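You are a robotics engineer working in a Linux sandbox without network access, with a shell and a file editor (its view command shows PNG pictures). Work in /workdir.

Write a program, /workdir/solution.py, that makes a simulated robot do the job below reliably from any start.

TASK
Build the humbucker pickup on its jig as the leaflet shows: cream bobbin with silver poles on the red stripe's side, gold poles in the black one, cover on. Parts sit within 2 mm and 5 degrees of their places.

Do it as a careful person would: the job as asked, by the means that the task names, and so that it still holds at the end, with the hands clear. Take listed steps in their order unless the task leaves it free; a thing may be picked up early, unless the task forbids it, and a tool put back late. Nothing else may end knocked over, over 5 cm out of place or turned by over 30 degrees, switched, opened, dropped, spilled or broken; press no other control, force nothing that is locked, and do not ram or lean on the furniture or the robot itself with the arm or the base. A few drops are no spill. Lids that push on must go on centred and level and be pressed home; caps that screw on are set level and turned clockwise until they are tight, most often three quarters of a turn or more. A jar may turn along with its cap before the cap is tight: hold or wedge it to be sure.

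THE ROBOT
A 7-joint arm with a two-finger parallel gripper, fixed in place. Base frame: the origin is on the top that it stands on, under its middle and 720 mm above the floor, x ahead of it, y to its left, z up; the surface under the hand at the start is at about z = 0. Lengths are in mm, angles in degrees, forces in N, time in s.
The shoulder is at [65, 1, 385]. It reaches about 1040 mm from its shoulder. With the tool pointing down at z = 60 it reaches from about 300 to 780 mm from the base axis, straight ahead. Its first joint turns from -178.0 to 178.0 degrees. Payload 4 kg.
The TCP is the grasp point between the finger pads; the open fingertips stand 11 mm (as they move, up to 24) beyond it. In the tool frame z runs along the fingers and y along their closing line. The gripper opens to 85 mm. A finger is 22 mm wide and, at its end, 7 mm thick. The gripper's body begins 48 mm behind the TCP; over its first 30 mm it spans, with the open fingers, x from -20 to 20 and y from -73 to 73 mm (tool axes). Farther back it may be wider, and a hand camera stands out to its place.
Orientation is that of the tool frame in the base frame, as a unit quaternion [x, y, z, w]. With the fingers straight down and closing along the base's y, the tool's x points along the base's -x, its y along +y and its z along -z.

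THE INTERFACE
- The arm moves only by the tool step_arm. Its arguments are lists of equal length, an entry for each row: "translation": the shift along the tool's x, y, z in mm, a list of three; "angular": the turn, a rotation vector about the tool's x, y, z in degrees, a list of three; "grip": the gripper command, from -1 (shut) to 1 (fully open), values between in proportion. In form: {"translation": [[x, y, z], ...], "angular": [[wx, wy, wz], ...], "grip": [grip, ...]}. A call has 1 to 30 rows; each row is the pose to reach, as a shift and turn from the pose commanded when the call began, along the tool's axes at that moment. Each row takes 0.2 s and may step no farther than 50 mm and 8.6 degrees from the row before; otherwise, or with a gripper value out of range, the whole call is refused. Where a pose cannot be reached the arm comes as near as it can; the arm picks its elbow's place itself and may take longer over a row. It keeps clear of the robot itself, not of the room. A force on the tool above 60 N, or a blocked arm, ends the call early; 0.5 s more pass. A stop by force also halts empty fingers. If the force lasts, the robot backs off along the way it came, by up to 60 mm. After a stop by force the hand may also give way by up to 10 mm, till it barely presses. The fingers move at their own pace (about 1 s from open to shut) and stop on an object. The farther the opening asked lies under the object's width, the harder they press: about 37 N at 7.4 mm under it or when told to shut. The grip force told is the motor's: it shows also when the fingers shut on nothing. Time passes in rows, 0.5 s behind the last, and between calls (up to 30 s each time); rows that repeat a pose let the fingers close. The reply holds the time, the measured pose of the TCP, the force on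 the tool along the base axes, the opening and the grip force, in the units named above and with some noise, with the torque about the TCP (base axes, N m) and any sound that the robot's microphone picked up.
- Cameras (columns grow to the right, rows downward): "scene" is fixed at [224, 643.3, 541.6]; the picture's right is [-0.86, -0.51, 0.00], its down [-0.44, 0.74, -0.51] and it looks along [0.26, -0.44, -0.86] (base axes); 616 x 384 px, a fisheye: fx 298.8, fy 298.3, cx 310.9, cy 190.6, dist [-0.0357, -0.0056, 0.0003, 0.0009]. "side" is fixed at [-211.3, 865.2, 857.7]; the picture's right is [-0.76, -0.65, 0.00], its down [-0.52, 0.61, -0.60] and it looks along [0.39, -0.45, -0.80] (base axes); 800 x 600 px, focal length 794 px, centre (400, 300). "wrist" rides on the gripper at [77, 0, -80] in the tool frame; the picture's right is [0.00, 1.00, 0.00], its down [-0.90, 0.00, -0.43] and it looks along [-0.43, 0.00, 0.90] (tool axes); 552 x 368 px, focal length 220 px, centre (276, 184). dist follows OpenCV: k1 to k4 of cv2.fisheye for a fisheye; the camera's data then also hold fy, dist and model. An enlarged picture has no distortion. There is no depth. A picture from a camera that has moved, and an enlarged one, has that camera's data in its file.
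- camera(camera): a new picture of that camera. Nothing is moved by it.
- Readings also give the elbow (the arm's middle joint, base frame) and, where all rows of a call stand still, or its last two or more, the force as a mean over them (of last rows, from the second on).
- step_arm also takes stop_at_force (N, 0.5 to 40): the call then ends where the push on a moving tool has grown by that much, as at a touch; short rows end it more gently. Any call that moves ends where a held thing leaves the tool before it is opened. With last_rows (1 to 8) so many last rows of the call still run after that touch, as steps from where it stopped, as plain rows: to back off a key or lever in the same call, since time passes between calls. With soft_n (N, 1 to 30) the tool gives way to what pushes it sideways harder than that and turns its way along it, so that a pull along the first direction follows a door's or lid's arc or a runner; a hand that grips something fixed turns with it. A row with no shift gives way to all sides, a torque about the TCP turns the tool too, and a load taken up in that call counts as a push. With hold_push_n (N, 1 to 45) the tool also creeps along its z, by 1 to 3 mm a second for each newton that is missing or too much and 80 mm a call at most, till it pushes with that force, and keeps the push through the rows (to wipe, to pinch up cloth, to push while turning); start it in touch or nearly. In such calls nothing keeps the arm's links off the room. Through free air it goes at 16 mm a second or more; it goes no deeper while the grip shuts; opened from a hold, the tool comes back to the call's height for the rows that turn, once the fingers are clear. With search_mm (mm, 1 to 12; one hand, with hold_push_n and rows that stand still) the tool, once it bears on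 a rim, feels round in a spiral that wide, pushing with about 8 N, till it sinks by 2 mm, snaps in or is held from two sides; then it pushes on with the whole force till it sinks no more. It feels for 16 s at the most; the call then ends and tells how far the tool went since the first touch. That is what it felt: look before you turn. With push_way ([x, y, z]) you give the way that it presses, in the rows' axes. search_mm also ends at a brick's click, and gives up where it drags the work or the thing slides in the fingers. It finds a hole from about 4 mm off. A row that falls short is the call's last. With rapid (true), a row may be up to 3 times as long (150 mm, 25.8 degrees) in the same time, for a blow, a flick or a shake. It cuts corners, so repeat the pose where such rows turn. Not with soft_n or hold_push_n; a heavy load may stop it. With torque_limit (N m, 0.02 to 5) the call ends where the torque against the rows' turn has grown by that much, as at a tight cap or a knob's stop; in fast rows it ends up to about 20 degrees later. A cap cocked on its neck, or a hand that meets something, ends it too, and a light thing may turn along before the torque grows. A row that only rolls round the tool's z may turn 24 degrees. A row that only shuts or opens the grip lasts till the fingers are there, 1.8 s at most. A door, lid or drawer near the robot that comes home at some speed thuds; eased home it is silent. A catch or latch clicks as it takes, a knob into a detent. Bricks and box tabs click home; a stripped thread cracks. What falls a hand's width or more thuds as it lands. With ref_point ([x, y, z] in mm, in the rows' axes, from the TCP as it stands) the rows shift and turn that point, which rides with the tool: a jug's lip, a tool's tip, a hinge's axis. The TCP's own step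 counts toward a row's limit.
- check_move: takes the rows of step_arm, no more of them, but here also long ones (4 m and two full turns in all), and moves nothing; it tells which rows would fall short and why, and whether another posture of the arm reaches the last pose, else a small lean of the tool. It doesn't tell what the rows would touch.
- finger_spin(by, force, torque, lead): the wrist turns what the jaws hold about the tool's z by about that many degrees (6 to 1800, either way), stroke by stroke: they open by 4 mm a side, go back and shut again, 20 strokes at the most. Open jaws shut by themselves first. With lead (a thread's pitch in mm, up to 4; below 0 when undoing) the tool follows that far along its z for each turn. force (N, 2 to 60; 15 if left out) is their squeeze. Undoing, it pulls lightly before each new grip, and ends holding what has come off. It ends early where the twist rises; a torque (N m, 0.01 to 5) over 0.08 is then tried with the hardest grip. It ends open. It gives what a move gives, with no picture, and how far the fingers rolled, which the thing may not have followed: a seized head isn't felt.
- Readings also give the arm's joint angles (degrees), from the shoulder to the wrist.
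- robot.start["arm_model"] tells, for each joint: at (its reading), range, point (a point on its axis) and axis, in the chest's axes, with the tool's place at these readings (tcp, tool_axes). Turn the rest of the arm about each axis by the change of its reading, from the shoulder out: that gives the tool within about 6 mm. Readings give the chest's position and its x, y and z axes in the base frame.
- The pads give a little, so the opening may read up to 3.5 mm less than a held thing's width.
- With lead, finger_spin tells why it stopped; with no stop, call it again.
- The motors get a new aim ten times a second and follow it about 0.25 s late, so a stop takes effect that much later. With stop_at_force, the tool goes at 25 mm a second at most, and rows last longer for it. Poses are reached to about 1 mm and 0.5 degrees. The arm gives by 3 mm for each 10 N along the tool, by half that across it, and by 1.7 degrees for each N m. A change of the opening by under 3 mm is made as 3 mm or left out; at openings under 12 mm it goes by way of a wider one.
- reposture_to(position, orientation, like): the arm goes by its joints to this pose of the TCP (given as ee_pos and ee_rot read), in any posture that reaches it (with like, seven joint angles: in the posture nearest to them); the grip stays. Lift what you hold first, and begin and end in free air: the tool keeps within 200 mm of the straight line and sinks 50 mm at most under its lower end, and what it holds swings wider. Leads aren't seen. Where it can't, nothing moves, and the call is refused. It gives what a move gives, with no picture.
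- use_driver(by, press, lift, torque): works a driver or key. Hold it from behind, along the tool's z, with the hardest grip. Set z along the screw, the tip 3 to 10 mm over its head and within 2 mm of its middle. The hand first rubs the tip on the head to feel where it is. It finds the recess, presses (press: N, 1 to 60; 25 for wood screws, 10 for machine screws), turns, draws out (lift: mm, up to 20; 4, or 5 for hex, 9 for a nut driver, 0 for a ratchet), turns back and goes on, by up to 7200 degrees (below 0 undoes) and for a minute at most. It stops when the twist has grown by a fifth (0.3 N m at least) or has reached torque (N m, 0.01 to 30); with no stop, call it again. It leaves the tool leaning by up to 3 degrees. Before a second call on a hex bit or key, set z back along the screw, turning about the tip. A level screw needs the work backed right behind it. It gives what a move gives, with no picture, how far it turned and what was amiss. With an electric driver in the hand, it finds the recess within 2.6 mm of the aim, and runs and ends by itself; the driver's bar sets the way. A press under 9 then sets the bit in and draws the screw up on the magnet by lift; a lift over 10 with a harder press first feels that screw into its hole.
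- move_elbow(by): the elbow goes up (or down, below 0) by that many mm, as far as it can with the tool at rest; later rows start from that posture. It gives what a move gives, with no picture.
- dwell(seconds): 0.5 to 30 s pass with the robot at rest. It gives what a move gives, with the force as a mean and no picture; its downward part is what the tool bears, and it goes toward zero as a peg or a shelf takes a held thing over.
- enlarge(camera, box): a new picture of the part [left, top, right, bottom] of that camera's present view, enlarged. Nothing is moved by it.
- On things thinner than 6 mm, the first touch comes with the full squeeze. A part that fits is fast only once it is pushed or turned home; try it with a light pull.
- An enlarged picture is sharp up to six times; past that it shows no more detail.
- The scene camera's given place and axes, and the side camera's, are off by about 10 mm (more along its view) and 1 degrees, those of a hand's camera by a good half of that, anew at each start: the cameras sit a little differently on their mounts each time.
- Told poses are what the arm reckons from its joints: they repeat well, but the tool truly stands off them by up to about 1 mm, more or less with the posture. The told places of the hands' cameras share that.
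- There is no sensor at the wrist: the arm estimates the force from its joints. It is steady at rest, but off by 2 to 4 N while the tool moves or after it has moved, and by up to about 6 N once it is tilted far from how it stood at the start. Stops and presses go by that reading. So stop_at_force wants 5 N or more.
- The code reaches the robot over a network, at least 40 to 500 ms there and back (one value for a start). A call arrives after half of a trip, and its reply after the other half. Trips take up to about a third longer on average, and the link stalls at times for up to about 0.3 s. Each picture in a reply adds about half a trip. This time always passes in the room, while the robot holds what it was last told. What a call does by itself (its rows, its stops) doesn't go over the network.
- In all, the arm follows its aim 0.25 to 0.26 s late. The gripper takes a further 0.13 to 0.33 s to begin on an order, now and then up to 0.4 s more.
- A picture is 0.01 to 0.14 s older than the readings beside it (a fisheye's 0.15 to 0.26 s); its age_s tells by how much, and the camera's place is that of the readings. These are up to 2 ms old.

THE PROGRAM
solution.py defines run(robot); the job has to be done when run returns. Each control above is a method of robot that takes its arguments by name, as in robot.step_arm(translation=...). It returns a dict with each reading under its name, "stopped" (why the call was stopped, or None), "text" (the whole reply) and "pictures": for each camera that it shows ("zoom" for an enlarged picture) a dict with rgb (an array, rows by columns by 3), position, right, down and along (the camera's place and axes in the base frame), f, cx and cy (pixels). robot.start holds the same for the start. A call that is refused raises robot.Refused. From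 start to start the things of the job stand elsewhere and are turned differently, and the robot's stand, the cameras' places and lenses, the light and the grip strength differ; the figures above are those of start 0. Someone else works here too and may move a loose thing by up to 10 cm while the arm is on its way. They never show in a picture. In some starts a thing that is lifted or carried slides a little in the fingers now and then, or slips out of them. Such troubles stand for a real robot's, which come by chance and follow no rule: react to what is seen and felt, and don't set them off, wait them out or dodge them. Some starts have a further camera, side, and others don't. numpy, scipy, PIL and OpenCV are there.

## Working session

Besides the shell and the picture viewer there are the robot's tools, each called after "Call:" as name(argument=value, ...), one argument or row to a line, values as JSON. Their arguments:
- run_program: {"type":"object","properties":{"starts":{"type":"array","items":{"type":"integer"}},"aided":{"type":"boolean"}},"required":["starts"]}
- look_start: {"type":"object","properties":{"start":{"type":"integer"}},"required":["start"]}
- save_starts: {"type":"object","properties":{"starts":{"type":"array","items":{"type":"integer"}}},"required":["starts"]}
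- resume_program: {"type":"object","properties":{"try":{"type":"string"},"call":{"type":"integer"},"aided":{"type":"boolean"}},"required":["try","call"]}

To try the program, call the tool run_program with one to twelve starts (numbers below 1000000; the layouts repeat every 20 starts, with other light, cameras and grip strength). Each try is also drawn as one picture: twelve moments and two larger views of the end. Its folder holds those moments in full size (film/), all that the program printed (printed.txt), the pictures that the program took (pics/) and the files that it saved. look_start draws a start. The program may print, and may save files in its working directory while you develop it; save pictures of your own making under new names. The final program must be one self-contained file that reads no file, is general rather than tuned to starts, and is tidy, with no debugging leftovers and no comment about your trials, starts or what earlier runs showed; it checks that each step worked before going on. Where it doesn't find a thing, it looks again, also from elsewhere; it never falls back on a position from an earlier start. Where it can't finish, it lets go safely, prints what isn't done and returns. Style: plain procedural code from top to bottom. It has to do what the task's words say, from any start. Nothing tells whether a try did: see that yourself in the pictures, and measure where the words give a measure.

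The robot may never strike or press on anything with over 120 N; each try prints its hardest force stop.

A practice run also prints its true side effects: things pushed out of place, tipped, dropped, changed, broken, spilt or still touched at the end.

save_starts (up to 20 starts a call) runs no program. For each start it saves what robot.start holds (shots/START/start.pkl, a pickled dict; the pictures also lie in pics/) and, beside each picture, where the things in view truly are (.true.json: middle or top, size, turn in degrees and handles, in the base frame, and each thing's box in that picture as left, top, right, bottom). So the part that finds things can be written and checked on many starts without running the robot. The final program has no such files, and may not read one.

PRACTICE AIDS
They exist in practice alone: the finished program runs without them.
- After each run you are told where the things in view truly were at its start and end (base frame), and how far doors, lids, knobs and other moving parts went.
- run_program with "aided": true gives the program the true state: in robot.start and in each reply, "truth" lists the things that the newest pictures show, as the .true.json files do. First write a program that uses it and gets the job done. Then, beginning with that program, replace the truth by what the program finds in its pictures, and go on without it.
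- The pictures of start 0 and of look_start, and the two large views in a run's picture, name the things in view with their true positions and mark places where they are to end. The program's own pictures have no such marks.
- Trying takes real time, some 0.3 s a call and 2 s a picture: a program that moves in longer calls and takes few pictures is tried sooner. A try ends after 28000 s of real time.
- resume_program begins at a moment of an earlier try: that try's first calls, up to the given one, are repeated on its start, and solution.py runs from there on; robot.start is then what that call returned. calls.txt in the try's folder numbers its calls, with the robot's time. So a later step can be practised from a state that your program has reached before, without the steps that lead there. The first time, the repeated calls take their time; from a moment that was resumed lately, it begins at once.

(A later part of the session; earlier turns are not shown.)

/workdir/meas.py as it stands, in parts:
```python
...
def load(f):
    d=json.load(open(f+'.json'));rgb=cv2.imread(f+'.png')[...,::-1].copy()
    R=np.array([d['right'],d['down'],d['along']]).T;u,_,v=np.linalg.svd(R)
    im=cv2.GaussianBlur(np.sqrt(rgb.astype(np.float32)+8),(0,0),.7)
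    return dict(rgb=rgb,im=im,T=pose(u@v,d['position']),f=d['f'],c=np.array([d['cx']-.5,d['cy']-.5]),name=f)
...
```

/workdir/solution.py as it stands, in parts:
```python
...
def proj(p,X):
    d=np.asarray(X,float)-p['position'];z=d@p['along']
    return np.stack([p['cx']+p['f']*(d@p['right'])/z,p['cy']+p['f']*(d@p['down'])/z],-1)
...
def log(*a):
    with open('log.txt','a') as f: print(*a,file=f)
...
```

View /workdir/pics/a.png

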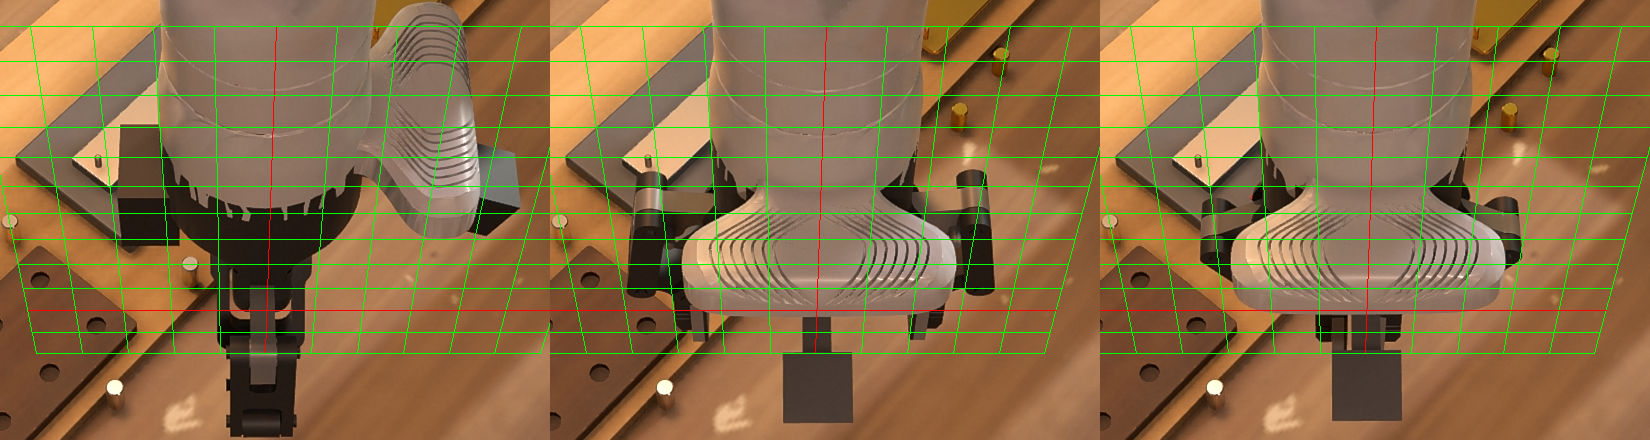

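```bash
mkdir -p /workdir/src; cd /workdir
cat > src/1_geometry.py <<'E'
"""Builds the humbucker pickup on its jig: baseplate, bobbins, silver poles, gold poles, cover.

Lengths are in mm and angles in degrees. A pose is a 4 x 4 matrix in the base frame. A part's
frame lies in the middle of its top face, with x along its length and z up out of that face.
Things are found by fitting their outlines to the edges in the hand camera's pictures.
"""
from itertools import product
from types import SimpleNamespace

import cv2
import numpy as np
from numpy.linalg import inv, norm
from scipy.spatial.transform import Rotation

# ---------------------------------------------------------------- the kit

SIZE = {"plate": (89.0, 45.8, 3.1), "bobbin": (86.4, 21.0, 14.2),
        "pole": (9.5, 9.5, 19.1), "cover": (91.0, 48.3, 16.0)}
HOLES_X = (-28.8, -9.6, 9.6, 28.8)
ROW_Y, PIN_X, EAR_X = 11.15, 39.15, 51.25
BOARD_TOP, RACK_TOP, RACK_FLOOR, JIG_BASE, JIG_TOP = 9.0, 18.0, 13.0, 20.2, 29.3
RACK_AT, RISER_AT, JIG_AT = (-175, -52), (165, -60), (0, -10)
RACK_HOLES = [(RACK_AT[0] + x, RACK_AT[1] + y) for x in (-54, -18, 18, 54) for y in (-21, 21)]
LEAFLET_WIDTH, LEAFLET_HEIGHT, LEAFLET_LEAN = 420, 265, 20

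# The leaflet's steps: name, shape, and the place of the top face in the jig's frame (stripe at -y).
STEPS = ([("baseplate", "plate", (0, 0, 32.4)),
          ("cream bobbin", "bobbin", (0, -ROW_Y, 46.6)),
          ("black bobbin", "bobbin", (0, ROW_Y, 46.6))]
         + [("silver pole", "pole", (x, -ROW_Y, 51.5)) for x in HOLES_X]
         + [("gold pole", "pole", (x, ROW_Y, 51.5)) for x in HOLES_X]
         + [("cover", "cover", (0, 0, 48.6))])

# ---------------------------------------------------------------- the robot

SHOULDER = np.array([60.0, 0.0, 385.0])
WRIST_TO_TCP = 310.0
CAMERA_AT = np.array([77.0, 0.0, -80.0])
FULL_OPENING = 85.0


class Trouble(Exception):
    """A step did not go as planned."""


# ---------------------------------------------------------------- poses

def shift(x=0.0, y=0.0, z=0.0):
    pose = np.eye(4)
    pose[:3, 3] = x, y, z
    return pose


def turn(x=0.0, y=0.0, z=0.0):
    """The pose that turns by this rotation vector."""
    pose = np.eye(4)
    pose[:3, :3] = cv2.Rodrigues(np.radians([x, y, z], dtype=float))[0]
    return pose


def from_vector(vector):
    return shift(*vector[:3]) @ turn(*vector[3:6])


def to_vector(pose):
    return np.r_[pose[:3, 3], Rotation.from_matrix(pose[:3, :3]).as_rotvec(degrees=True)]


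def apply(pose, points):
    return np.asarray(points, float) @ pose[:3, :3].T + pose[:3, 3]


def wrap(angle):
    return (angle + 180) % 360 - 180


def yaw_of(pose):
    return np.degrees(np.arctan2(pose[1, 0], pose[0, 0]))


def tilt_of(pose):
    """The angle between the pose's z axis and the vertical, either way up."""
    return np.degrees(np.arccos(min(1.0, abs(pose[2, 2]))))


def pointing_down(point, yaw):
    return shift(*point) @ turn(z=yaw) @ turn(x=180)


def align(source, target):
    """The least turn that takes one unit vector to another."""
    axis = np.cross(source, target)
    angle = np.degrees(np.arctan2(norm(axis), np.dot(source, target)))
    return turn(*(axis / max(norm(axis), 1e-9) * angle))


E
cat > src/2_outlines.py <<'E'
# ---------------------------------------------------------------- outlines
# An outline has a row for each sample of an edge: its point and its direction.

def segment(start, end, count):
    start, end = np.array(start, float), np.array(end, float)
    along = (np.arange(count) + 0.5)[:, None] / count
    return np.c_[start + along * (end - start), np.tile((end - start) / norm(end - start), (count, 1))]


def arc(x, y, z, radius, count, first=0, last=360):
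    angle = np.radians(first + (np.arange(count) + 0.5) / count * (last - first))
    cos, sin = np.cos(angle), np.sin(angle)
    return np.c_[x + radius * cos, y + radius * sin, np.full(count, z), -sin, cos, np.zeros(count)]


def rectangle(x, y, z, length, width, corner, spacing):
    a, b = length / 2, width / 2
    sides = [((corner - a, -b), (a - corner, -b)), ((a, corner - b), (a, b - corner)),
             ((a - corner, b), (corner - a, b)), ((-a, b - corner), (-a, corner - b))]
    return np.vstack([segment((x + p[0], y + p[1], z), (x + q[0], y + q[1], z),
                              max(3, int(norm(np.subtract(p, q)) / spacing))) for p, q in sides])


def faces_eye(rim, eye):
    """How squarely the upright wall under each sample of an anticlockwise rim faces the eye."""
    return (eye[0] - rim[:, 0]) * rim[:, 4] - (eye[1] - rim[:, 1]) * rim[:, 3]


def silhouette(rim, depth, eye):
    """A block's outline against its background: where a wall is in view, it is the wall's foot."""
    rim = rim.copy()
    rim[faces_eye(rim, eye) > 0, 2] -= depth
    return rim


JIG_RIM = rectangle(0, 0, JIG_BASE - 0.3, 150, 90, 4, 5)
JIG_STRIPE = rectangle(0, -37.1, JIG_BASE, 91.0, 9.5, 1, 2.5)
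JIG_PLATFORM = rectangle(0, 0, JIG_TOP, 115.5, 29.3, 2, 5)
BOARD_RIM = rectangle(0, 0, BOARD_TOP, 520, 200, 4, 12)
RACK_RIM = rectangle(*RACK_AT, RACK_TOP, 140.3, 75, 5, 6)
PLATE_RIM = np.vstack(
    [segment((-40 * s, -22.9 * s, 0), (40 * s, -22.9 * s, 0), 16) for s in (1, -1)]
    + [segment((44.5 * s, a * s, 0), (44.5 * s, (a + 12) * s, 0), 5) for s in (1, -1) for a in (-19, 7)]
    + [arc(EAR_X * s, 0, 0, 5.3, 10, -90 * s, 180 - 90 * s) for s in (1, -1)]
    + [segment((x, y, 0), (x - np.sign(y) * 5, y, 0), 3)
       for x, y in ((46, -5.3), (51, 5.3), (-51, -5.3), (-46, 5.3))])
PLATE_HOLES = np.vstack([arc(EAR_X * s, 0, 0, 2.3, 12) for s in (1, -1)])
BOBBIN_FACE = np.vstack(
    [segment((-32.7 * s, -10.5 * s, 0), (32.7 * s, -10.5 * s, 0), 16) for s in (1, -1)]
    + [arc(32.7 * s, 0, 0, 10.5, 12, -90 * s, 180 - 90 * s) for s in (1, -1)]
    + [arc(PIN_X * s, 0, 0, 1.75, 8) for s in (1, -1)]
    + [arc(x, 0, 0, 4.9, 16) for x in HOLES_X])
COVER_RIM = rectangle(0, 0, 0, 91, 48.3, 4, 3.5)
COVER_HOLES = np.vstack([arc(x, y, 0, 5.2, 12) for x in HOLES_X for y in (-ROW_Y, ROW_Y)])
POLE_RADIUS, POLE_FACE, CHAMFER = 4.75, 4.05, 0.75
POLE_RING = arc(0, 0, 0, 1, 24)


def pole_outline(eye):
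    """The edges of a chamfered cylinder that can be seen from the eye."""
    length = SIZE["pole"][2]
    outward = POLE_RING[:, :3]
    edges = []
    for end, up in ((0.0, 1.0), (-length, -1.0)):
        axis = np.array([0, 0, up])
        bevel = (outward + axis) / np.sqrt(2)
        for radius, z, face in ((POLE_FACE, end, axis), (POLE_RADIUS, end - up * CHAMFER, outward)):
            points = outward * radius + [0, 0, z]
            seen = np.maximum(((eye - points) * bevel).sum(1), ((eye - points) * face).sum(1)) > 0
            edges.append(np.c_[points, POLE_RING[:, 3:]][seen])
    spread = np.arccos(POLE_RADIUS / max(norm(eye[:2]), POLE_RADIUS))
    for side in (-1, 1):
        angle = np.arctan2(eye[1], eye[0]) + side * spread
        x, y = POLE_RADIUS * np.cos(angle), POLE_RADIUS * np.sin(angle)
        edges.append(segment((x, y, -1), (x, y, 1 - length), 14))
    return np.vstack(edges)


def outline(shape, eye):
    """The edges to look for from this eye, both in the shape's own frame."""
    if shape == "pole":
        return pole_outline(eye)
    if shape == "bobbin":
        return BOBBIN_FACE
    if shape == "plate":
        return np.vstack([silhouette(PLATE_RIM, 2.8, eye), PLATE_HOLES])
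    if shape == "cover":
        return np.vstack([silhouette(COVER_RIM, 15.7, eye), COVER_HOLES])
    if shape == "board":
        return np.vstack([BOARD_RIM, silhouette(RACK_RIM, RACK_TOP - BOARD_TOP, eye)])
    base = np.vstack([silhouette(JIG_RIM, JIG_BASE - BOARD_TOP - 0.5, eye), JIG_STRIPE])
    return np.vstack([base, JIG_PLATFORM]) if shape == "bare jig" else base


def transformed(pose, edges):
    return np.c_[apply(pose, edges[:, :3]), edges[:, 3:] @ pose[:3, :3].T]


E
cat > src/3_vision.py <<'E'
# ---------------------------------------------------------------- pictures

def make_view(picture, mount=np.eye(4), tool=None, opening=None):
    """A picture with its camera's pose; mount corrects the told pose, tool places the fingers."""
    told = shift(*picture["position"])
    axes = np.array([picture["right"], picture["down"], picture["along"]], float).T
    told[:3, :3] = Rotation.from_matrix(axes).as_matrix()
    rgb = np.asarray(picture["rgb"], np.float32)
    logs = np.log(cv2.GaussianBlur(rgb, (0, 0), 0.8) + 25)
    mixing = np.array([[0.33, 0.33, 0.33], [0.7, 0, -0.7], [-0.6, 1.2, -0.6]], np.float32)
    return SimpleNamespace(
        rgb=rgb, tones=logs @ mixing.T, told=told, pose=told @ mount, tool=tool, opening=opening,
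        focal=np.array([picture["f"], picture.get("fy", picture["f"])]),
        centre=np.array([picture["cx"], picture["cy"]]) - 0.5,
        fisheye=picture["dist"] if picture.get("model") == "fisheye" else None)


def to_pixels(view, points):
    """Where points given in the camera's frame lie in the picture."""
    flat = points[..., :2] / np.maximum(points[..., 2:], 1.0)
    if view.fisheye is not None:
        radius = np.maximum(norm(flat, axis=-1, keepdims=True), 1e-9)
        angle = np.arctan(radius)
        flat = flat / radius * angle * np.polyval([*view.fisheye[::-1], 1], angle ** 2)
    return view.centre + view.focal * flat


def sample(image, pixels, border=cv2.BORDER_REPLICATE):
    grid = np.clip(pixels, -1e4, 1e4).astype(np.float32).reshape(len(pixels), -1, 2)
    values = cv2.remap(image, grid, None, cv2.INTER_LINEAR, borderMode=border)
    return values.reshape(*pixels.shape[:-1], -1)


def tip_reach(opening):
    """How far the fingertips stand beyond the TCP."""
    return float(np.interp(opening, [10, 21, 46, 65, 85], [24.2, 24.0, 21.5, 17.7, 11.0]))


def finger_boxes(opening):
    """The fingers and the gripper's body, as pairs of corners in the tool's frame."""
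    tip, y = tip_reach(opening), opening / 2
    one = [((-11, y, tip - 38), (11, y + 7, tip)),
           ((-11, y + 7, tip - 38), (11, y + 13, tip - 13)),
           ((-14, y, tip - 62), (14, y + 30, tip - 36))]
    other = [((low[0], -high[1], low[2]), (high[0], -low[1], high[2])) for low, high in one]
    return np.array(one + other + [((-20, -52 - y / 2, -80), (20, 52 + y / 2, -42))], float)


def in_sight(view, points):
    """Which of these points (base frame) lie in the picture and are not hidden by the hand."""
    pixels = to_pixels(view, apply(inv(view.pose), points))
    seen = ((pixels > 3) & (pixels < np.array(view.rgb.shape[1::-1]) - 4)).all(-1)
    if view.tool is not None:
        eye = apply(inv(view.tool), view.pose[:3, 3])
        rays = apply(inv(view.tool), points) - eye
        rays[np.abs(rays) < 1e-6] = 1e-6
        for low, high in finger_boxes(view.opening):
            a, b = (low - 0.7 - eye) / rays, (high + 0.7 - eye) / rays
            seen &= np.maximum(np.minimum(a, b).max(-1), 0) > np.minimum(np.maximum(a, b).min(-1), 1)
    return seen


def colour_at(view, points):
    """The median colour of those of the points that are in sight, or None."""
    points = points[in_sight(view, points)]
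    if len(points) < 3:
        return None
    return np.median(sample(view.rgb, to_pixels(view, apply(inv(view.pose), points))), axis=0)


# ---------------------------------------------------------------- fitting an outline

def visible_edges(view, shape, pose, hidden=None):
    """The shape's edges that this view can show, in the shape's frame."""
    eye = apply(inv(pose), view.pose[:3, 3])
    edges = outline(shape, eye)
    rays = edges[:, :3] - eye
    endwise = np.abs((rays * edges[:, 3:]).sum(1)) / norm(rays, axis=1) > 0.97
    points = apply(pose, edges[:, :3])
    keep = in_sight(view, points) & ~endwise
    if hidden is not None:
        keep &= ~hidden(view.pose[:3, 3], points)
    return edges[keep]


def edge_profiles(view, edges, offsets):
    """The picture's contrast across each edge (camera frame) at these offsets in pixels."""
    pixels = to_pixels(view, edges[:, :3])
    along = to_pixels(view, edges[:, :3] + 0.01 * edges[:, 3:]) - pixels
    along /= np.maximum(norm(along, axis=1, keepdims=True), 1e-9)
    across = along[:, ::-1] * [1, -1]
    grid = pixels[:, None] + offsets[:, None] * across[:, None]

    def tones(sideways, lengthways):
        return sample(view.tones, grid + (sideways * across + lengthways * along)[:, None])

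    a, b, c, d = tones(0.8, 1), tones(0.8, -1), tones(-0.8, 1), tones(-0.8, -1)
    contrast = (norm(a + b - c - d, axis=2) - 0.8 * norm(a + c - b - d, axis=2)) / 2
    return pixels, across, np.maximum(contrast, 0)


def strength(contrast):
    return contrast ** 2 / (contrast ** 2 + 0.03 ** 2)


def nearest_edges(view, edges, reach):
    """For each edge sample: the likeliest picture edge within reach, its normal and a weight."""
    span = max(1.5, reach * view.focal[0] / np.median(edges[:, 2]))
    offsets = np.linspace(-span, span, 2 * int(min(np.ceil(span * 1.5), 20)) + 1)
    pixels, across, contrast = edge_profiles(view, edges, offsets)
    before, here, after = contrast[:, :-2], contrast[:, 1:-1], contrast[:, 2:]
    merit = np.sqrt(here) * (here >= before) * (here >= after) * np.exp(-(offsets[1:-1] / span) ** 2)
    best = np.arange(len(edges)), merit.argmax(1)
    bend = np.minimum(before[best] - 2 * here[best] + after[best], -1e-6)
    fraction = np.clip((before[best] - after[best]) / (2 * bend), -0.5, 0.5)
    found = offsets[1:-1][best[1]] + fraction * (offsets[1] - offsets[0])
    return pixels + found[:, None] * across, across, strength(here[best]) * (merit[best] > 0)


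def solve(shape, views, placement, spread, reaches, hidden=None):
    """The parameters that lay the outline on the pictures' edges.

    placement(parameters, view) is the shape's pose in that camera's frame; spread tells how far
    from zero each parameter is expected to lie."""
    count = len(spread)
    parameters = np.zeros(count)
    stiffness = 1 / np.square(spread)
    for reach in reaches:
        errors, slopes, weights = [], [], []
        for view in views:
            seen_at = placement(parameters, view)
            edges = visible_edges(view, shape, view.pose @ seen_at, hidden)
            if len(edges) < 8:
                continue
            targets, across, weight = nearest_edges(view, transformed(seen_at, edges), reach)
            poses = np.array([seen_at] + [placement(parameters + 0.01 * step, view) for step in np.eye(count)])
            points = edges[:, :3] @ poses[:, :3, :3].transpose(0, 2, 1) + poses[:, None, :3, 3]
            misses = ((to_pixels(view, points) - targets) * across).sum(2) * points[0, :, 2] / view.focal[0]
            errors.append(misses[0])
            slopes.append((misses[1:] - misses[0]).T / 0.01)
            weights.append(weight)
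        if not errors:
            break
        errors, slopes, weights = np.concatenate(errors), np.vstack(slopes), np.concatenate(weights)
        change = np.zeros(count)
        for width in (reach, 0.7 * reach, 0.5 * reach, 0.5 * reach):
            trust = weights / (1 + ((errors + slopes @ change) / width) ** 2) ** 2 / (0.3 + 0.5 * reach) ** 2
            change = -np.linalg.solve(slopes.T @ (trust[:, None] * slopes) + np.diag(stiffness),
                                      slopes.T @ (trust * errors) + stiffness * parameters)
        parameters = parameters + change
    return parameters


def support(shape, pose, views, hidden=None):
    """How much of the outline the pictures bear out, from 0 to 1."""
    scores = []
    for view in views:
        edges = visible_edges(view, shape, pose, hidden)
        if len(edges) < 0.35 * len(outline(shape, apply(inv(pose), view.pose[:3, 3]))):
            continue
        edges = transformed(inv(view.pose) @ pose, edges)
        slack = max(0.8, 0.25 * view.focal[0] / np.median(edges[:, 2]))
        scores.append(strength(edge_profiles(view, edges, np.array([-slack, 0, slack]))[2].max(1)).mean())
    return float(np.mean(scores)) if scores else 0.0


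def fit(shape, guess, views, spread, reaches, frame=None, hidden=None):
    """The shape's pose near this guess, and its support.

    spread holds the expected shifts along and turns about the axes of frame (the guess's own)."""
    frame = guess if frame is None else frame
    local = inv(frame) @ guess
    spread = np.array(spread, float)
    free = np.eye(6)[:, spread > 0]
    frames = {id(view): inv(view.pose) @ frame for view in views}
    moved = solve(shape, views, lambda change, view: frames[id(view)] @ from_vector(free @ change) @ local,
                  spread[spread > 0], reaches, hidden)
    pose = frame @ from_vector(free @ moved) @ local
    return pose, support(shape, pose, views, hidden)


# ---------------------------------------------------------------- searching a plane

def plan_grid(frame, half_size, step, z):
    """A level grid of points (base frame) round the origin of frame."""
    x, y = (np.arange(-int(half / step), int(half / step) + 1) * step for half in half_size)
    grid = apply(frame, np.stack([*np.meshgrid(x, y), np.zeros((len(y), len(x)))], axis=-1))
    grid[..., 2] = z
    return grid


def plan_view(view, image, grid):
    """The image as it would look from above if all of it lay at the grid's height."""
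    local = apply(inv(view.pose), grid)
    ratio = norm(grid[0, 1] - grid[0, 0]) * view.focal[0] / max(np.median(local[..., 2]), 50)
    if ratio > 1.3:
        image = cv2.GaussianBlur(image, (0, 0), 0.4 * ratio)
    seen = cv2.resize(in_sight(view, grid[::4, ::4]).astype(np.float32), grid.shape[1::-1]) > 0.99
    return sample(image, to_pixels(view, local)), seen


def edge_field(view, grid):
    """Edge strength times the doubled direction of the gradient, as complex numbers on the grid."""
    tones, seen = plan_view(view, view.tones, grid)
    slope = (cv2.Sobel(tones, cv2.CV_32F, 1, 0) + 1j * cv2.Sobel(tones, cv2.CV_32F, 0, 1)) / 4
    field = (slope ** 2).sum(2)
    return field / (np.abs(field) + 0.06 ** 2) * seen, seen


def match(field, edges, step, yaws):
    """For each grid point, the best agreement of the outline with the field, and the yaw for it."""
    radius = int(norm(edges[:, :2], axis=1).max() / step) + 2
    size = [cv2.getOptimalDFTSize(n + radius) for n in np.maximum(field.shape, radius + 2)]
    spectrum = np.fft.fft2(field.astype(np.complex64), size)
    best, best_yaw = np.full(field.shape, -1.0), np.zeros(field.shape)
    for yaw in yaws:
        turned = transformed(turn(z=yaw), edges)
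        cells = np.round(-turned[:, :2] / step).astype(int)
        kernel = np.zeros(size, np.complex64)
        np.add.at(kernel, (cells[:, 1], cells[:, 0]), -(turned[:, 3] - 1j * turned[:, 4]) ** 2 / len(edges))
        score = np.fft.ifft2(spectrum * np.fft.fft2(kernel)).real[:field.shape[0], :field.shape[1]]
        best_yaw[score > best] = yaw
        best = np.maximum(best, score)
    return best, best_yaw


def peaks(score, spacing, least, most):
    """The highest grid points, at least spacing cells apart."""
    score, found = score.astype(np.float32), []
    while len(found) < most and score.max() > least:
        row, column = np.unravel_index(score.argmax(), score.shape)
        found.append((row, column))
        cv2.circle(score, (int(column), int(row)), int(spacing), -1, -1)
    return found


E
python3 - <<'E'
# told camera pose vs. tool reading within one run
import json,re,glob,numpy as np,pickle
from scipy.spatial.transform import Rotation as Rot
L=[l for l in open('runs/004_start0/log.txt') if l.startswith('go')][-17:]
ids=[78,83,87,92,96,101,105,110,114,116,119,121,123,126,128,131,133]
for l,i in zip(L,ids):
    a=[np.array(x.split(),float) for x in re.findall(r'\[([^\],]*)\]',l)[:2]];p=a[0]+a[1]
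    d=json.load(open(f'runs/004_start0/pics/{i:03d}_zoom.json'));R=np.array([d['right'],d['down'],d['along']]).T
    print((R.T@(p-d['position'])).round(2),end=' ')
E
```

```text
[  0.45  35.25 104.84] [  0.22  35.08 104.92] [ -0.13  35.11 104.53] [  0.25  35.03 105.17] [  0.31  35.37 105.4 ] [  0.31  35.32 104.96] [  0.62  34.99 105.08] [-7.0000e-02  3.5210e+01  1.0502e+02] [  0.26  35.29 104.53] [  0.35  35.   104.85] [  0.43  35.3  105.49] [  0.21  35.57 105.08] [  0.53  35.12 105.12] [ -0.14  34.85 104.51] [  0.27  35.19 104.5 ] [  0.44  35.26 104.92] [  0.61  35.03 104.99] 
```

```bash
cd /workdir; cat > src/4_room.py <<'E'
# ---------------------------------------------------------------- what stands in the hand's way

def block(top, size, rounding=0.0):
    """An obstacle: the pose of its top face, its size, and the radius of its upright edges."""
    return SimpleNamespace(into=inv(top @ shift(z=-size[2] / 2)), half=np.array(size) / 2, rounding=rounding)


def part_blocks(shape, pose):
    blocks = [block(pose, SIZE[shape], {"pole": POLE_RADIUS, "bobbin": 10.5}.get(shape, 2.0))]
    if shape == "plate":
        blocks.append(block(pose, (113, 10.6, 3.1), 5))
        blocks += [block(pose @ shift(x, y, 10), (3, 3, 10), 1.5)
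                   for x in (-PIN_X, PIN_X) for y in (-ROW_Y, ROW_Y)]
    return blocks


def fixtures(cell):
    """The table, the board with its rack and riser, the jig and the leaflet."""
    blocks = [block(np.eye(4), (4000, 4000, 100))]
    if cell.board is not None:
        blocks += [block(cell.board @ shift(z=BOARD_TOP), (520, 200, BOARD_TOP)),
                   block(cell.board @ shift(*RACK_AT, RACK_TOP), (140.3, 75, 9)),
                   block(cell.board @ shift(*RISER_AT, RACK_TOP), (70, 26, 9)),
                   block(cell.jig @ shift(z=JIG_BASE), (150, 90, JIG_BASE - BOARD_TOP)),
                   block(cell.jig @ shift(z=JIG_TOP), (115.5, 29.3, JIG_TOP - JIG_BASE))]
        blocks += [block(cell.jig @ shift(x, 0, 38), (4, 4, 9), 2) for x in (-EAR_X, EAR_X)]
    if cell.leaflet is not None:
        slant = LEAFLET_HEIGHT / np.cos(np.radians(LEAFLET_LEAN))
        face = cell.leaflet @ turn(x=90 - LEAFLET_LEAN) @ shift(0, slant / 2, 4)
        blocks.append(block(face, (LEAFLET_WIDTH + 16, slant + 10, 90)))
    return blocks


def obstacles(cell, without=None):
    parts = [part for part in cell.loose + cell.built if part is not without]
    return fixtures(cell) + [b for part in parts for b in part_blocks(part.shape, part.pose)]


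def distances(blocks, points):
    """How far each point is from the nearest block; negative inside one."""
    nearest = np.full(points.shape[:-1], np.inf)
    for b in blocks:
        over = np.abs(apply(b.into, points)) - b.half
        x, y = over[..., 0] + b.rounding, over[..., 1] + b.rounding
        side = np.hypot(np.maximum(x, 0), np.maximum(y, 0)) + np.minimum(np.maximum(x, y), 0) - b.rounding
        gap = np.hypot(np.maximum(side, 0), np.maximum(over[..., 2], 0))
        nearest = np.minimum(nearest, gap + np.minimum(np.maximum(side, over[..., 2]), 0))
    return nearest


def box_points(low, high, spacing):
    axes = [np.linspace(a, b, int(np.ceil((b - a) / spacing)) + 1) for a, b in zip(low, high)]
    points = np.stack(np.meshgrid(*axes), axis=-1).reshape(-1, 3)
    return points[(np.isclose(points, low) | np.isclose(points, high)).any(1)]


def hand_balls(opening, spacing=4.0):
    """The hand as balls in the tool's frame: rows of centre and radius."""
    groups = []
    for index, (low, high) in enumerate(finger_boxes(opening)):
        pad = index in (0, 3)
        groups.append((box_points(low, high, spacing if pad else 2.5 * spacing), 0 if pad else 2))
    camera = apply(shift(*CAMERA_AT) @ turn(y=-25.5), box_points((-13, -13, -26), (13, 13, 0), 13))
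    groups += [(camera, 8), (box_points((40, -46, -170), (78, 46, -118), 24), 10),
               (box_points((-58, -18, -145), (-40, 18, -105), 24), 10),
               (np.array([(0, 0, z) for z in range(-330, -100, 20)]), 56)]
    return np.vstack([np.c_[points, np.full(len(points), radius)] for points, radius in groups])


def load_balls(shape, in_hand, spacing=10.0):
    length, width, height = SIZE[shape]
    length = 113 if shape == "plate" else length
    points = box_points((-length / 2, -width / 2, -height), (length / 2, width / 2, 0), spacing)
    return np.c_[apply(in_hand, points), np.zeros(len(points))]


def clearance(blocks, balls, poses):
    """The least gap between the balls and the blocks over these tool poses."""
    poses = np.asarray(poses).reshape(-1, 4, 4)
    points = balls[:, :3] @ poses[:, :3, :3].transpose(0, 2, 1) + poses[:, None, :3, 3]
    return float((distances(blocks, points) - balls[:, 3]).min())


def floor_height(cell, points):
    """The height of the fixed surface under each of these points."""
    on_board, on_jig = apply(inv(cell.board), points)[..., :2], apply(inv(cell.jig), points)[..., :2]
    height = np.zeros(points.shape[:-1])
    for place, half, top in ((on_board, (260, 100), BOARD_TOP), (on_board - RACK_AT, (70, 37.5), RACK_TOP),
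                             (on_board - RISER_AT, (35, 13), RACK_TOP), (on_jig, (75, 45), JIG_BASE),
                             (on_jig, (57.7, 14.6), JIG_TOP)):
        height[(np.abs(place) < half).all(-1)] = top
    for hole in RACK_HOLES:
        height[norm(on_board - hole, axis=-1) < 3] = RACK_FLOOR
    return height


E
cat > src/5_motion.py <<'E'
# ---------------------------------------------------------------- moving

def note(cell, reply):
    """Keeps the readings of a reply."""
    cell.tool = shift(*reply["ee_pos"])
    cell.tool[:3, :3] = Rotation.from_quat(reply["ee_rot"]).as_matrix()
    cell.reading = reply
    return reply


def as_rows(cell, poses):
    rows = np.array([to_vector(inv(cell.aim) @ pose) for pose in poses])
    return dict(translation=rows[:, :3].tolist(), angular=rows[:, 3:].tolist(),
                grip=[2 * cell.opening / FULL_OPENING - 1] * len(rows))


def send(cell, poses, **options):
    """Runs the poses as rows and tells why they were stopped, if they were.

    Rows count from the commanded pose, which is not told: it is carried along and averaged with
    the readings, which scatter round it."""
    for first in range(0, len(poses), 20):
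        chunk = poses[first:first + 20]
        reply = note(cell, cell.robot.step_arm(**as_rows(cell, chunk), **options))
        miss = to_vector(inv(chunk[-1]) @ cell.tool)
        if reply["stopped"] or "hold_push_n" in options:
            cell.aim, cell.readings = cell.tool, 1
            return reply["stopped"]
        cell.readings += 1
        unloaded = norm(reply["force"]) < 7 and norm(miss[:3]) < 2
        cell.aim = chunk[-1] @ from_vector(miss * max(0.15, 1 / cell.readings) * unloaded)
    return None


def line_to(start, goal, step, swing=6.0):
    change = to_vector(inv(start) @ goal)
    count = int(np.ceil(max(norm(change[:3]) / step, norm(change[3:]) / swing, 1e-6)))
    return [start @ from_vector(change * (k + 1) / count) for k in range(count)]


def glide(cell, goal, step=12.0, **options):
    """Goes straight to a pose near by."""
    return send(cell, line_to(cell.aim, goal, step) + [goal], **options)


def set_opening(cell, opening):
    cell.opening = float(np.clip(opening, 0, FULL_OPENING))
    if abs(cell.reading["grip_width"] - cell.opening) > 1:
        send(cell, [cell.aim] * 4)


def to_polar(pose):
    """Radius, bearing and height of the TCP, the tool's lean, and its yaw from straight outward."""
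    x, y, z = pose[:3, 3] - [*SHOULDER[:2], 0]
    bearing = np.degrees(np.arctan2(y, x))
    local = turn(z=-bearing) @ pose
    lean = align(np.array([0.0, 0.0, -1.0]), local[:3, 2])
    return np.r_[np.hypot(x, y), bearing, z, to_vector(lean)[3:5], yaw_of(inv(lean) @ local)]


def from_polar(polar):
    radius, bearing, z, lean_x, lean_y, yaw = polar
    return (shift(*SHOULDER[:2]) @ turn(z=bearing) @ shift(radius, 0, z) @ turn(lean_x, lean_y)
            @ pointing_down((0, 0, 0), yaw))


def strain(pose, slack=0.0):
    """How awkward the pose is for the arm: 0 when easy, infinite when out of reach."""
    stretch = norm(apply(pose, (0, 0, -WRIST_TO_TCP)) - SHOULDER)
    _, _, _, lean_x, lean_y, yaw = to_polar(pose)
    if not 262 - slack < stretch < 716 + slack or abs(yaw) > 155 + slack:
        return np.inf
    return (max(0, 290 - stretch, stretch - 690) / 30 + max(0, abs(yaw) + abs(lean_x) / 2 - 90) / 30
            + max(0, -lean_y - 30) * max(0, stretch - 600) / 3000)


def sweep(start, goal, step):
    """The poses on a way round the shoulder, on which the wrist never passes its stop."""
    a, b = to_polar(start), to_polar(goal)
    change = b - a
    length = norm([change[0], np.radians(change[1]) * max(a[0], b[0]), change[2]])
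    swing = norm(change[3:5]) + abs(change[5]) + abs(change[1])
    count = int(np.ceil(max(length / step, swing / 7.5, 1e-6)))
    return [from_polar(a + change * (k + 1) / count) for k in range(count)]


def route(cell, goal, start=None, load=None):
    """The lowest free way to the goal, as rows; None if there is none."""
    start = cell.aim if start is None else start
    blocks = obstacles(cell)
    balls = hand_balls(max(cell.opening, cell.reading["grip_width"]), 8)
    balls = balls if load is None else np.vstack([balls, load])
    needed = min(9.0, clearance(blocks, balls, [start, goal]) - 0.7)
    step = 40 if load is None else 22
    front = np.zeros(3) if cell.board is None else -cell.board[:3, 1]
    lowest = min(start[2, 3], goal[2, 3])
    for rise, pull in product((None, 0, 15, 30, 50, 80, 130, 220), (0, 60, 130)):
        if rise is None and (pull or load is not None):
            continue
        stops = [start, goal]
        if rise is not None:
            level = max(start[2, 3], goal[2, 3], lowest + rise)
            raised = [shift(z=level - end[2, 3]) @ end for end in stops]
            stops = [start, raised[0], *[shift(*front * pull) @ end for end in raised], raised[1], goal]
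        legs = [(a, b) for a, b in zip(stops, stops[1:]) if not np.allclose(a, b, atol=1e-3)]
        checked = [goal] + [pose for a, b in legs for pose in sweep(a, b, 12)]
        if all(strain(pose, 12) < np.inf or norm(pose - start) < 60 for pose in checked) \
                and clearance(blocks, balls, checked) > needed:
            return [pose for a, b in legs for pose in sweep(a, b, step) + [b]] or [goal]
    return None


def arm_can(cell, poses):
    """Asks the robot whether it gets through these poses."""
    stride = int(np.ceil(len(poses) / 28))
    return "fall short" not in cell.robot.check_move(**as_rows(cell, poses[::-stride][::-1]))["text"]


def raise_elbow(cell):
    """Brings an elbow that has swung aside back over the arm, where it leaves the wrist most room."""
    arm = apply(cell.tool, (0, 0, -WRIST_TO_TCP)) - SHOULDER
    elbow = np.array(cell.reading["elbow"]) - SHOULDER
    side = np.cross(arm, (0, 0, 1))
    if abs(elbow @ side) > 0.5 * norm(np.cross(arm, elbow)) * norm(side) / norm(arm):
        note(cell, cell.robot.move_elbow(by=150))
        cell.aim, cell.readings = cell.tool, 1


def travel(cell, goals, load=None, then=lambda goal: []):
    """Goes to the first of the goals that can be reached, and from which the poses then(goal) can."""
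    raise_elbow(cell)
    for _, goal in zip(range(25), goals):
        rows = route(cell, goal, load=load)
        if rows is not None and arm_can(cell, rows + then(goal)):
            stopped = send(cell, rows)
            if stopped:
                raise Trouble(f"a move was stopped: {stopped}")
            return goal
    raise Trouble("no free way was found")


# ---------------------------------------------------------------- looking

def hand_camera(cell, tool):
    """A stand-in for the view that the hand's camera has at this tool pose."""
    return SimpleNamespace(**{**vars(cell.lens), "pose": tool @ TOLD_MOUNT @ cell.mount,
                              "tool": tool, "opening": cell.reading["grip_width"]})


TOLD_MOUNT = shift(*CAMERA_AT) @ turn(y=-25.47) @ turn(z=90)


def snap(cell, corners):
    """A picture from the hand's camera, enlarged so that these points fill it."""
    camera = hand_camera(cell, cell.tool)
    size = np.array(camera.rgb.shape[1::-1], float)
    pixels = np.clip(to_pixels(camera, apply(inv(camera.pose), corners)) + 0.5, 0, size)
    half = size / 2 * np.clip((np.ptp(pixels, axis=0) / size).max(), 1 / 6, 1)
    middle = np.clip((pixels.min(0) + pixels.max(0)) / 2, half, size - half)
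    box = np.r_[middle - half, middle + half].round(1).tolist()
    view = make_view(cell.robot.enlarge(camera="wrist", box=box)["pictures"]["zoom"], cell.mount,
                     opening=cell.reading["grip_width"])
    view.tool = view.told @ inv(TOLD_MOUNT)
    return view


def corners_of(frame, half_size):
    return apply(frame, [(x * half_size[0], y * half_size[1], 0) for x in (-1, 1) for y in (-1, 1)])


def viewpoints(cell, corners, offset, yaws):
    """Tool poses, easiest first, that show the corners from about this offset to their middle."""
    middle = corners.mean(0)
    outward = np.r_[middle[:2] - SHOULDER[:2], 0]
    outward /= norm(outward)
    options = []
    for (rank, yaw), lean, move, farther in product(enumerate(yaws), (0, -12, 12, -24, 24),
                                                    (0, -0.2, 0.2, -0.4, 0.4), (1, 1.3, 1.7)):
        facing = turn(*np.cross(outward, (0, 0, 1)) * lean) @ pointing_down((0, 0, 0), yaw)
        back = turn(z=yaw)[:3, 0] * 0.18 * offset[2]
        tool = shift(*middle + (offset + back + outward * move * offset[2]) * farther) @ facing @ shift(*-CAMERA_AT)
        options.append((strain(tool) + rank * 0.3 + abs(lean) / 15 + abs(move) * 4 + (farther - 1) * 4, tool))
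    blocks, balls = obstacles(cell), hand_balls(cell.opening, 8)
    for cost, tool in sorted(options, key=lambda option: option[0]):
        if cost < np.inf and in_sight(hand_camera(cell, tool), corners).all() \
                and clearance(blocks, balls, tool) > 12:
            yield tool


def look(cell, frame, half_size, offset, yaws):
    corners = corners_of(frame, half_size)
    travel(cell, viewpoints(cell, corners, np.array(offset, float), yaws))
    send(cell, [cell.aim])
    return snap(cell, corners)


def look_twice(cell, frame, half_size, height):
    """Two views of a level patch, from over either end of it."""
    yaw = yaw_of(frame)
    yaws = sorted((yaw - 90, yaw + 90), key=lambda option: abs(wrap(option - yaw_of(cell.aim))))
    sides = sorted((-0.35, 0.35), key=lambda side: norm(apply(frame, (side * height, 0, 0)) - cell.aim[:3, 3]))
    return [look(cell, frame, half_size, frame[:3, 0] * side * height + (0, 0, height), yaws + [yaw, yaw + 180])
            for side in sides]


E
cat > src/6_station.py <<'E'
# ---------------------------------------------------------------- the jig, the board, the leaflet

STRIPE_POINTS = segment((-35, -37.1, JIG_BASE), (35, -37.1, JIG_BASE), 9)[:, :3]


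def redness(view, jig):
    colour = colour_at(view, apply(jig, STRIPE_POINTS))
    return 0.0 if colour is None else (colour[0] - 2 * colour[1] + colour[2]) / (colour.sum() + 20)


def jig_candidates(view, frame, half_size, step):
    """Scores and poses of jig-like rectangles with a red stripe, the best first."""
    grid = plan_grid(frame, half_size, step, JIG_BASE)
    field = edge_field(view, grid)[0]
    field = cv2.GaussianBlur(field.real, (0, 0), 0.8) + 1j * cv2.GaussianBlur(field.imag, (0, 0), 0.8)
    score, yaws = match(field, np.vstack([JIG_RIM, JIG_STRIPE[::2], JIG_PLATFORM]), step, range(0, 360, 4))
    found = []
    for index in peaks(score, 8 / step, 0.15, 15):
        jig = shift(*grid[index][:2]) @ turn(z=yaw_of(frame) + yaws[index])
        red = max(redness(view, jig @ shift(y=y)) for y in (-4, 0, 4))
        if red > 0.15:
            found.append((score[index] + min(red, 0.35), jig))
    return sorted(found, key=lambda candidate: -candidate[0])


def jig_guesses(cell):
    """Where the jig may be: from the first pictures, then from the hand's camera all round."""
    found = [candidate for picture in cell.robot.start["pictures"].values()
             for candidate in jig_candidates(make_view(picture), shift(250), (550, 750), 2.5)[:2]]
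    for _, jig in sorted(found, key=lambda candidate: -candidate[0])[:3]:
        yield jig
    bearing = to_polar(cell.aim)[1]
    for target in sorted(range(-120, 121, 40), key=lambda option: abs(option - bearing)):
        try:
            travel(cell, [from_polar((420, target, 340, 0, 0, 0))])
        except Trouble:
            continue
        frame = shift(*cell.aim[:2, 3]) @ turn(z=target)
        view = snap(cell, corners_of(frame, (250, 400)))
        for _, jig in jig_candidates(view, frame, (330, 450), 2.0)[:1]:
            yield jig


def find_leaflet(view, board):
    """The pose of the middle of the leaflet's front foot: the edge where wood turns to paper."""
    paper = np.log(view.rgb[..., 2] + 25)
    best = 0.0, board @ shift(0, 140)
    for yaw in np.arange(-20, 20.1, 0.5):
        frame = board @ shift(0, 180) @ turn(z=yaw)
        grid = plan_grid(frame, (400, 70), 2.0, 0.0)
        plan, seen = plan_view(view, paper, grid)
        step = np.clip(plan[3:, :, 0] - plan[:-3, :, 0], 0, 0.4) * seen[3:] * seen[:-3]
        score = cv2.blur(step, (LEAFLET_WIDTH // 2, 2), borderType=cv2.BORDER_CONSTANT)
        row, column = np.unravel_index(score.argmax(), score.shape)
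        if score[row, column] > max(best[0], 0.15):
            best = score[row, column], shift(*grid[row + 1, column]) @ turn(z=yaw_of(frame))
    return best[1]


def calibrate(cell, views):
    """Finds the camera's true seat on the hand, and the jig, from views all round the jig."""
    spread = (6, 6, 6, 0.6, 0.6, 0.6, 10, 10, 3)
    results = []
    for depth in (0, -7, 7):
        mount = cell.mount @ shift(z=depth)

        def placement(change, view):
            jig = cell.jig @ shift(*change[6:8]) @ turn(z=change[8])
            return inv(view.told @ mount @ from_vector(change)) @ jig

        change = solve("bare jig", views, placement, spread, (9, 7, 5, 4, 3, 2, 1.5, 1, 0.7, 0.7))
        mount, jig = mount @ from_vector(change), cell.jig @ shift(*change[6:8]) @ turn(z=change[8])
        for view in views:
            view.pose = view.told @ mount
        results.append((support("bare jig", jig, views), mount, jig))
    quality, mount, jig = max(results, key=lambda result: result[0])
    if quality < 0.5:
        raise Trouble("the views of the jig do not agree")
    cell.mount, cell.jig = mount, jig
    for view in views:
        view.pose = view.told @ mount


def feel_height(cell):
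    """Touches the jig's platform, to tell how far the fingertips are from what the camera sees."""
    set_opening(cell, 0)
    point = apply(cell.jig, (0, 0, JIG_TOP + tip_reach(0)))
    above = travel(cell, [pointing_down(point + (0, 0, 14), to_polar(cell.jig)[1])])
    stopped = glide(cell, shift(z=-22) @ above, 1.2, stop_at_force=5)
    touch = cell.tool[2, 3]
    glide(cell, shift(z=20) @ above)
    if not stopped:
        raise Trouble("the jig was not felt")
    return touch - point[2]


def find_station(cell):
    """Finds the jig, the board and the leaflet, and calibrates the hand's camera on the jig."""
    set_opening(cell, FULL_OPENING)
    if cell.aim[2, 3] < 320:
        glide(cell, shift(z=320 - cell.aim[2, 3]) @ cell.aim, 30)
    for guess in jig_guesses(cell):
        try:
            yaw = yaw_of(guess)
            overview = look(cell, guess @ shift(0, 45), (300, 165), guess[:3, 1] * 10 + (0, 0, 400),
                            (yaw - 90, yaw + 90))
            seen = jig_candidates(overview, guess, (150, 120), 1.5)
            if not seen or seen[0][0] < 0.6:
                continue
            cell.jig = seen[0][1]
            cell.board = cell.jig @ shift(*np.negative(JIG_AT))
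            cell.leaflet = find_leaflet(overview, cell.board)
            bearing = to_polar(cell.jig)[1]
            side = np.sign(to_polar(cell.aim)[5])
            views = [look(cell, cell.jig @ shift(z=JIG_BASE), (90, 60), (0, 0, 185),
                          [bearing + side * (yaw + more) for more in (0, -20, 20)]) for yaw in (120, 40, -40, -120)]
            calibrate(cell, views + [overview])
            cell.board = fit("board", cell.jig @ shift(*np.negative(JIG_AT)), [overview],
                             (10, 10, 0, 0, 0, 3), (8, 5, 3, 2, 1.5))[0]
            cell.leaflet = find_leaflet(overview, cell.board)
            return
        except Trouble:
            cell.jig = cell.board = cell.leaflet = None
            glide(cell, shift(z=max(0, 320 - cell.aim[2, 3])) @ cell.aim, 30)
    raise Trouble("the jig was not found")


def new_cell(robot):
    """All that is known of the workplace."""
    cell = SimpleNamespace(robot=robot, opening=FULL_OPENING, readings=1, mount=np.eye(4),
                           lens=make_view(robot.start["pictures"]["wrist"]),
                           jig=None, board=None, leaflet=None, loose=[], built=[], held=None)
    note(cell, robot.start)
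    cell.aim = cell.tool
    return cell


E
cat > dev_common.py <<'E'

# ================================================================ dev hooks
import pickle, time, traceback
np.set_printoptions(precision=2, suppress=True, linewidth=200)
def log(*a):
    with open('log.txt', 'a') as f: print(*a, file=f)
def P(pose): return f"{pose[:3,3].round(1)} yaw {yaw_of(pose):.1f} tilt {tilt_of(pose):.1f}"
def pack(view):
    return dict(rgb=view.rgb.astype(np.uint8), told=view.told, pose=view.pose, tool=view.tool, opening=view.opening, focal=view.focal, centre=view.centre)
_send = send
def send(cell, poses, **options):
    s = _send(cell, poses, **options); r = cell.reading
    log(f"   send n{len(poses)} t{r['clock']} {P(poses[-1])} err {(cell.tool[:3,3]-poses[-1][:3,3]).round(1)} F{r['force']} w{r['grip_width']} q{[round(a) for a in r['joint angles']]}", options or '', s or '')
    return s
_arm_can = arm_can
def arm_can(cell, poses):
    stride = int(np.ceil(len(poses) / 28))
    t = cell.robot.check_move(**as_rows(cell, poses[::-stride][::-1]))["text"]
    if 'fall short' in t: log('   CHECK', P(poses[-1]), t[:260])
    return 'fall short' not in t
E
cat > dev_survey.py <<'E'
def run(robot):
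    cell = new_cell(robot); out = dict(views=[]); t0 = time.process_time()
    global snap, calibrate
    _snap = snap; shots = []
    def snap(cell, corners):
        v = _snap(cell, corners); shots.append(v); log('   snap', to_vector(inv(cell.tool) @ v.tool), v.focal[0]); return v
    try:
        find_station(cell)
        log('station', P(cell.jig), P(inv(cell.jig) @ cell.board), P(inv(cell.jig) @ cell.leaflet), 'mount', to_vector(cell.mount), 'cpu', time.process_time() - t0, 'support', [round(support('bare jig', cell.jig, [v]), 2) for v in shots])
        out['calib'] = [pack(v) for v in shots]
        log('height', feel_height(cell))
        set_opening(cell, 85)
        for x, y in ((205, -115), (0, -115), (-205, -115), (-205, 65), (0, 65), (205, 65)):
            frame = cell.board @ shift(x, y, 15)
            out['views'].append((frame, (112, 98), [pack(v) for v in look_twice(cell, frame, (112, 98), 250)]))
            for t in cell.reading.get('truth', []): out.setdefault('truth', {})[(t['name'], str(t.get('centre')))] = t
    except Exception:
        log(traceback.format_exc())
    out.update(jig=cell.jig, board=cell.board, leaflet=cell.leaflet, mount=cell.mount)
    pickle.dump(out, open('out.pkl', 'wb'))
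E
cat > build.sh <<'E'
#!/bin/bash
# build.sh [dev files...]: solution.py = src/* + dev files; lib.py = src/* alone
cd /workdir; cat src/*.py | python3 -c "import sys;print(sys.stdin.read().rstrip())" > lib.py; cat lib.py "$@" > solution.py; python3 -c "import solution"
E
chmod +x build.sh; ./build.sh dev_common.py dev_survey.py
cat > t1.py <<'E'
from lib import *
import pickle,time
np.set_printoptions(precision=2,suppress=True)
print(TOLD_MOUNT)
for s in range(20):
    d=pickle.load(open(f'shots/{s}/start.pkl','rb'));t=time.time()
    print(s,end=' ')
    for n,p in d['pictures'].items():
        c=jig_candidates(make_view(p),shift(250),(550,750),2.5)
        c=[a for i,a in enumerate(c) if i==0 or norm(a[1][:3,3]-c[0][1][:3,3])>40]
        print(n,[(round(float(a),2),int(j[0,3]),int(j[1,3]),int(yaw_of(j))) for a,j in c[:2]],end=' ')
    print(round(time.time()-t,1))
E
python3 t1.py
```

```text
[[  0.    -0.9   -0.43  77.  ]
 [  1.     0.     0.     0.  ]
 [  0.    -0.43   0.9  -80.  ]
 [  0.     0.     0.     1.  ]]
0 scene [(1.14, 170, 467, -91)] wrist [(0.79, 172, 472, -87)] side [(1.14, 185, 472, -87), (0.82, 110, 472, 88)] 2.3
1 scene [(0.91, -192, 167, 44), (0.64, 417, 252, 44)] wrist [(1.23, 382, 292, 44)] side [(1.12, 380, 312, 44)] 2.2
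2 scene [(1.17, 105, -422, 136)] wrist [(0.6, 692, -665, -136)] side [(1.14, 105, -422, 136)] 2.2
3 scene [(1.11, 127, 420, -91)] wrist [(1.02, 135, 425, -91)] side [(1.11, 130, 415, -87)] 2.2
4 scene [(1.13, 412, 252, -136)] wrist [(1.1, 417, 242, -136)] side [(1.13, 430, 225, -136)] 2.2
5 scene [(0.82, 170, 452, -87)] wrist [(1.16, 187, 465, -87)] side [(1.12, 175, 467, -91)] 2.1
6 scene [(0.8, 490, -182, 180)] wrist [(0.88, 475, -172, 180), (0.63, 622, -412, -4)] side [(1.25, 467, -187, 180)] 2.2
7 scene [(0.83, 230, 492, -87)] wrist [(1.06, 235, 477, -87)] side [(1.13, 237, 482, -87)] 2.5
8 scene [(0.96, 450, 102, -136)] wrist [(1.1, 457, 132, -136)] side [(1.08, 467, 130, -136)] 2.2
9 scene [(0.86, 212, 425, -87)] wrist [] side [(1.11, 220, 420, -91)] 2.2
10 scene [] wrist [(1.1, 422, -177, 180)] side [(1.08, 427, -172, 180), (0.69, 262, -210, 180)] 2.4
11 scene [(1.13, 225, 425, -91)] wrist [(1.03, 240, 417, -91)] side [(1.1, 230, 427, -91)] 2.1
12 scene [] wrist [(1.14, 425, 250, -136)] side [(1.18, 422, 230, -136)] 2.3
13 scene [(0.56, 555, -442, 180)] wrist [(1.18, 482, -67, 0), (0.67, 665, -672, 180)] side [(1.09, 480, -72, 0)] 2.2
14 scene [(1.15, 210, -385, 136)] wrist [(1.03, 197, -385, 136)] side [(1.14, 205, -387, 136)] 2.4
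15 scene [(1.15, 100, -420, 136)] wrist [(1.05, 112, -417, 136)] side [(1.1, 110, -442, 136)] 2.4
16 scene [(0.82, 197, 467, -91)] wrist [(1.19, 185, 470, -87)] side [(1.06, 180, 472, -87)] 2.8
17 scene [(0.93, 495, -82, 0)] wrist [(1.08, 475, -75, 0)] side [(1.09, 487, -77, 0)] 2.3
18 scene [] wrist [(1.16, 232, 460, -91)] side [(1.13, 242, 462, -87)] 2.8
19 scene [(0.62, 122, -390, 132)] wrist [(1.11, 137, -372, 136)] side [(1.09, 130, -390, 136)] 2.2
```

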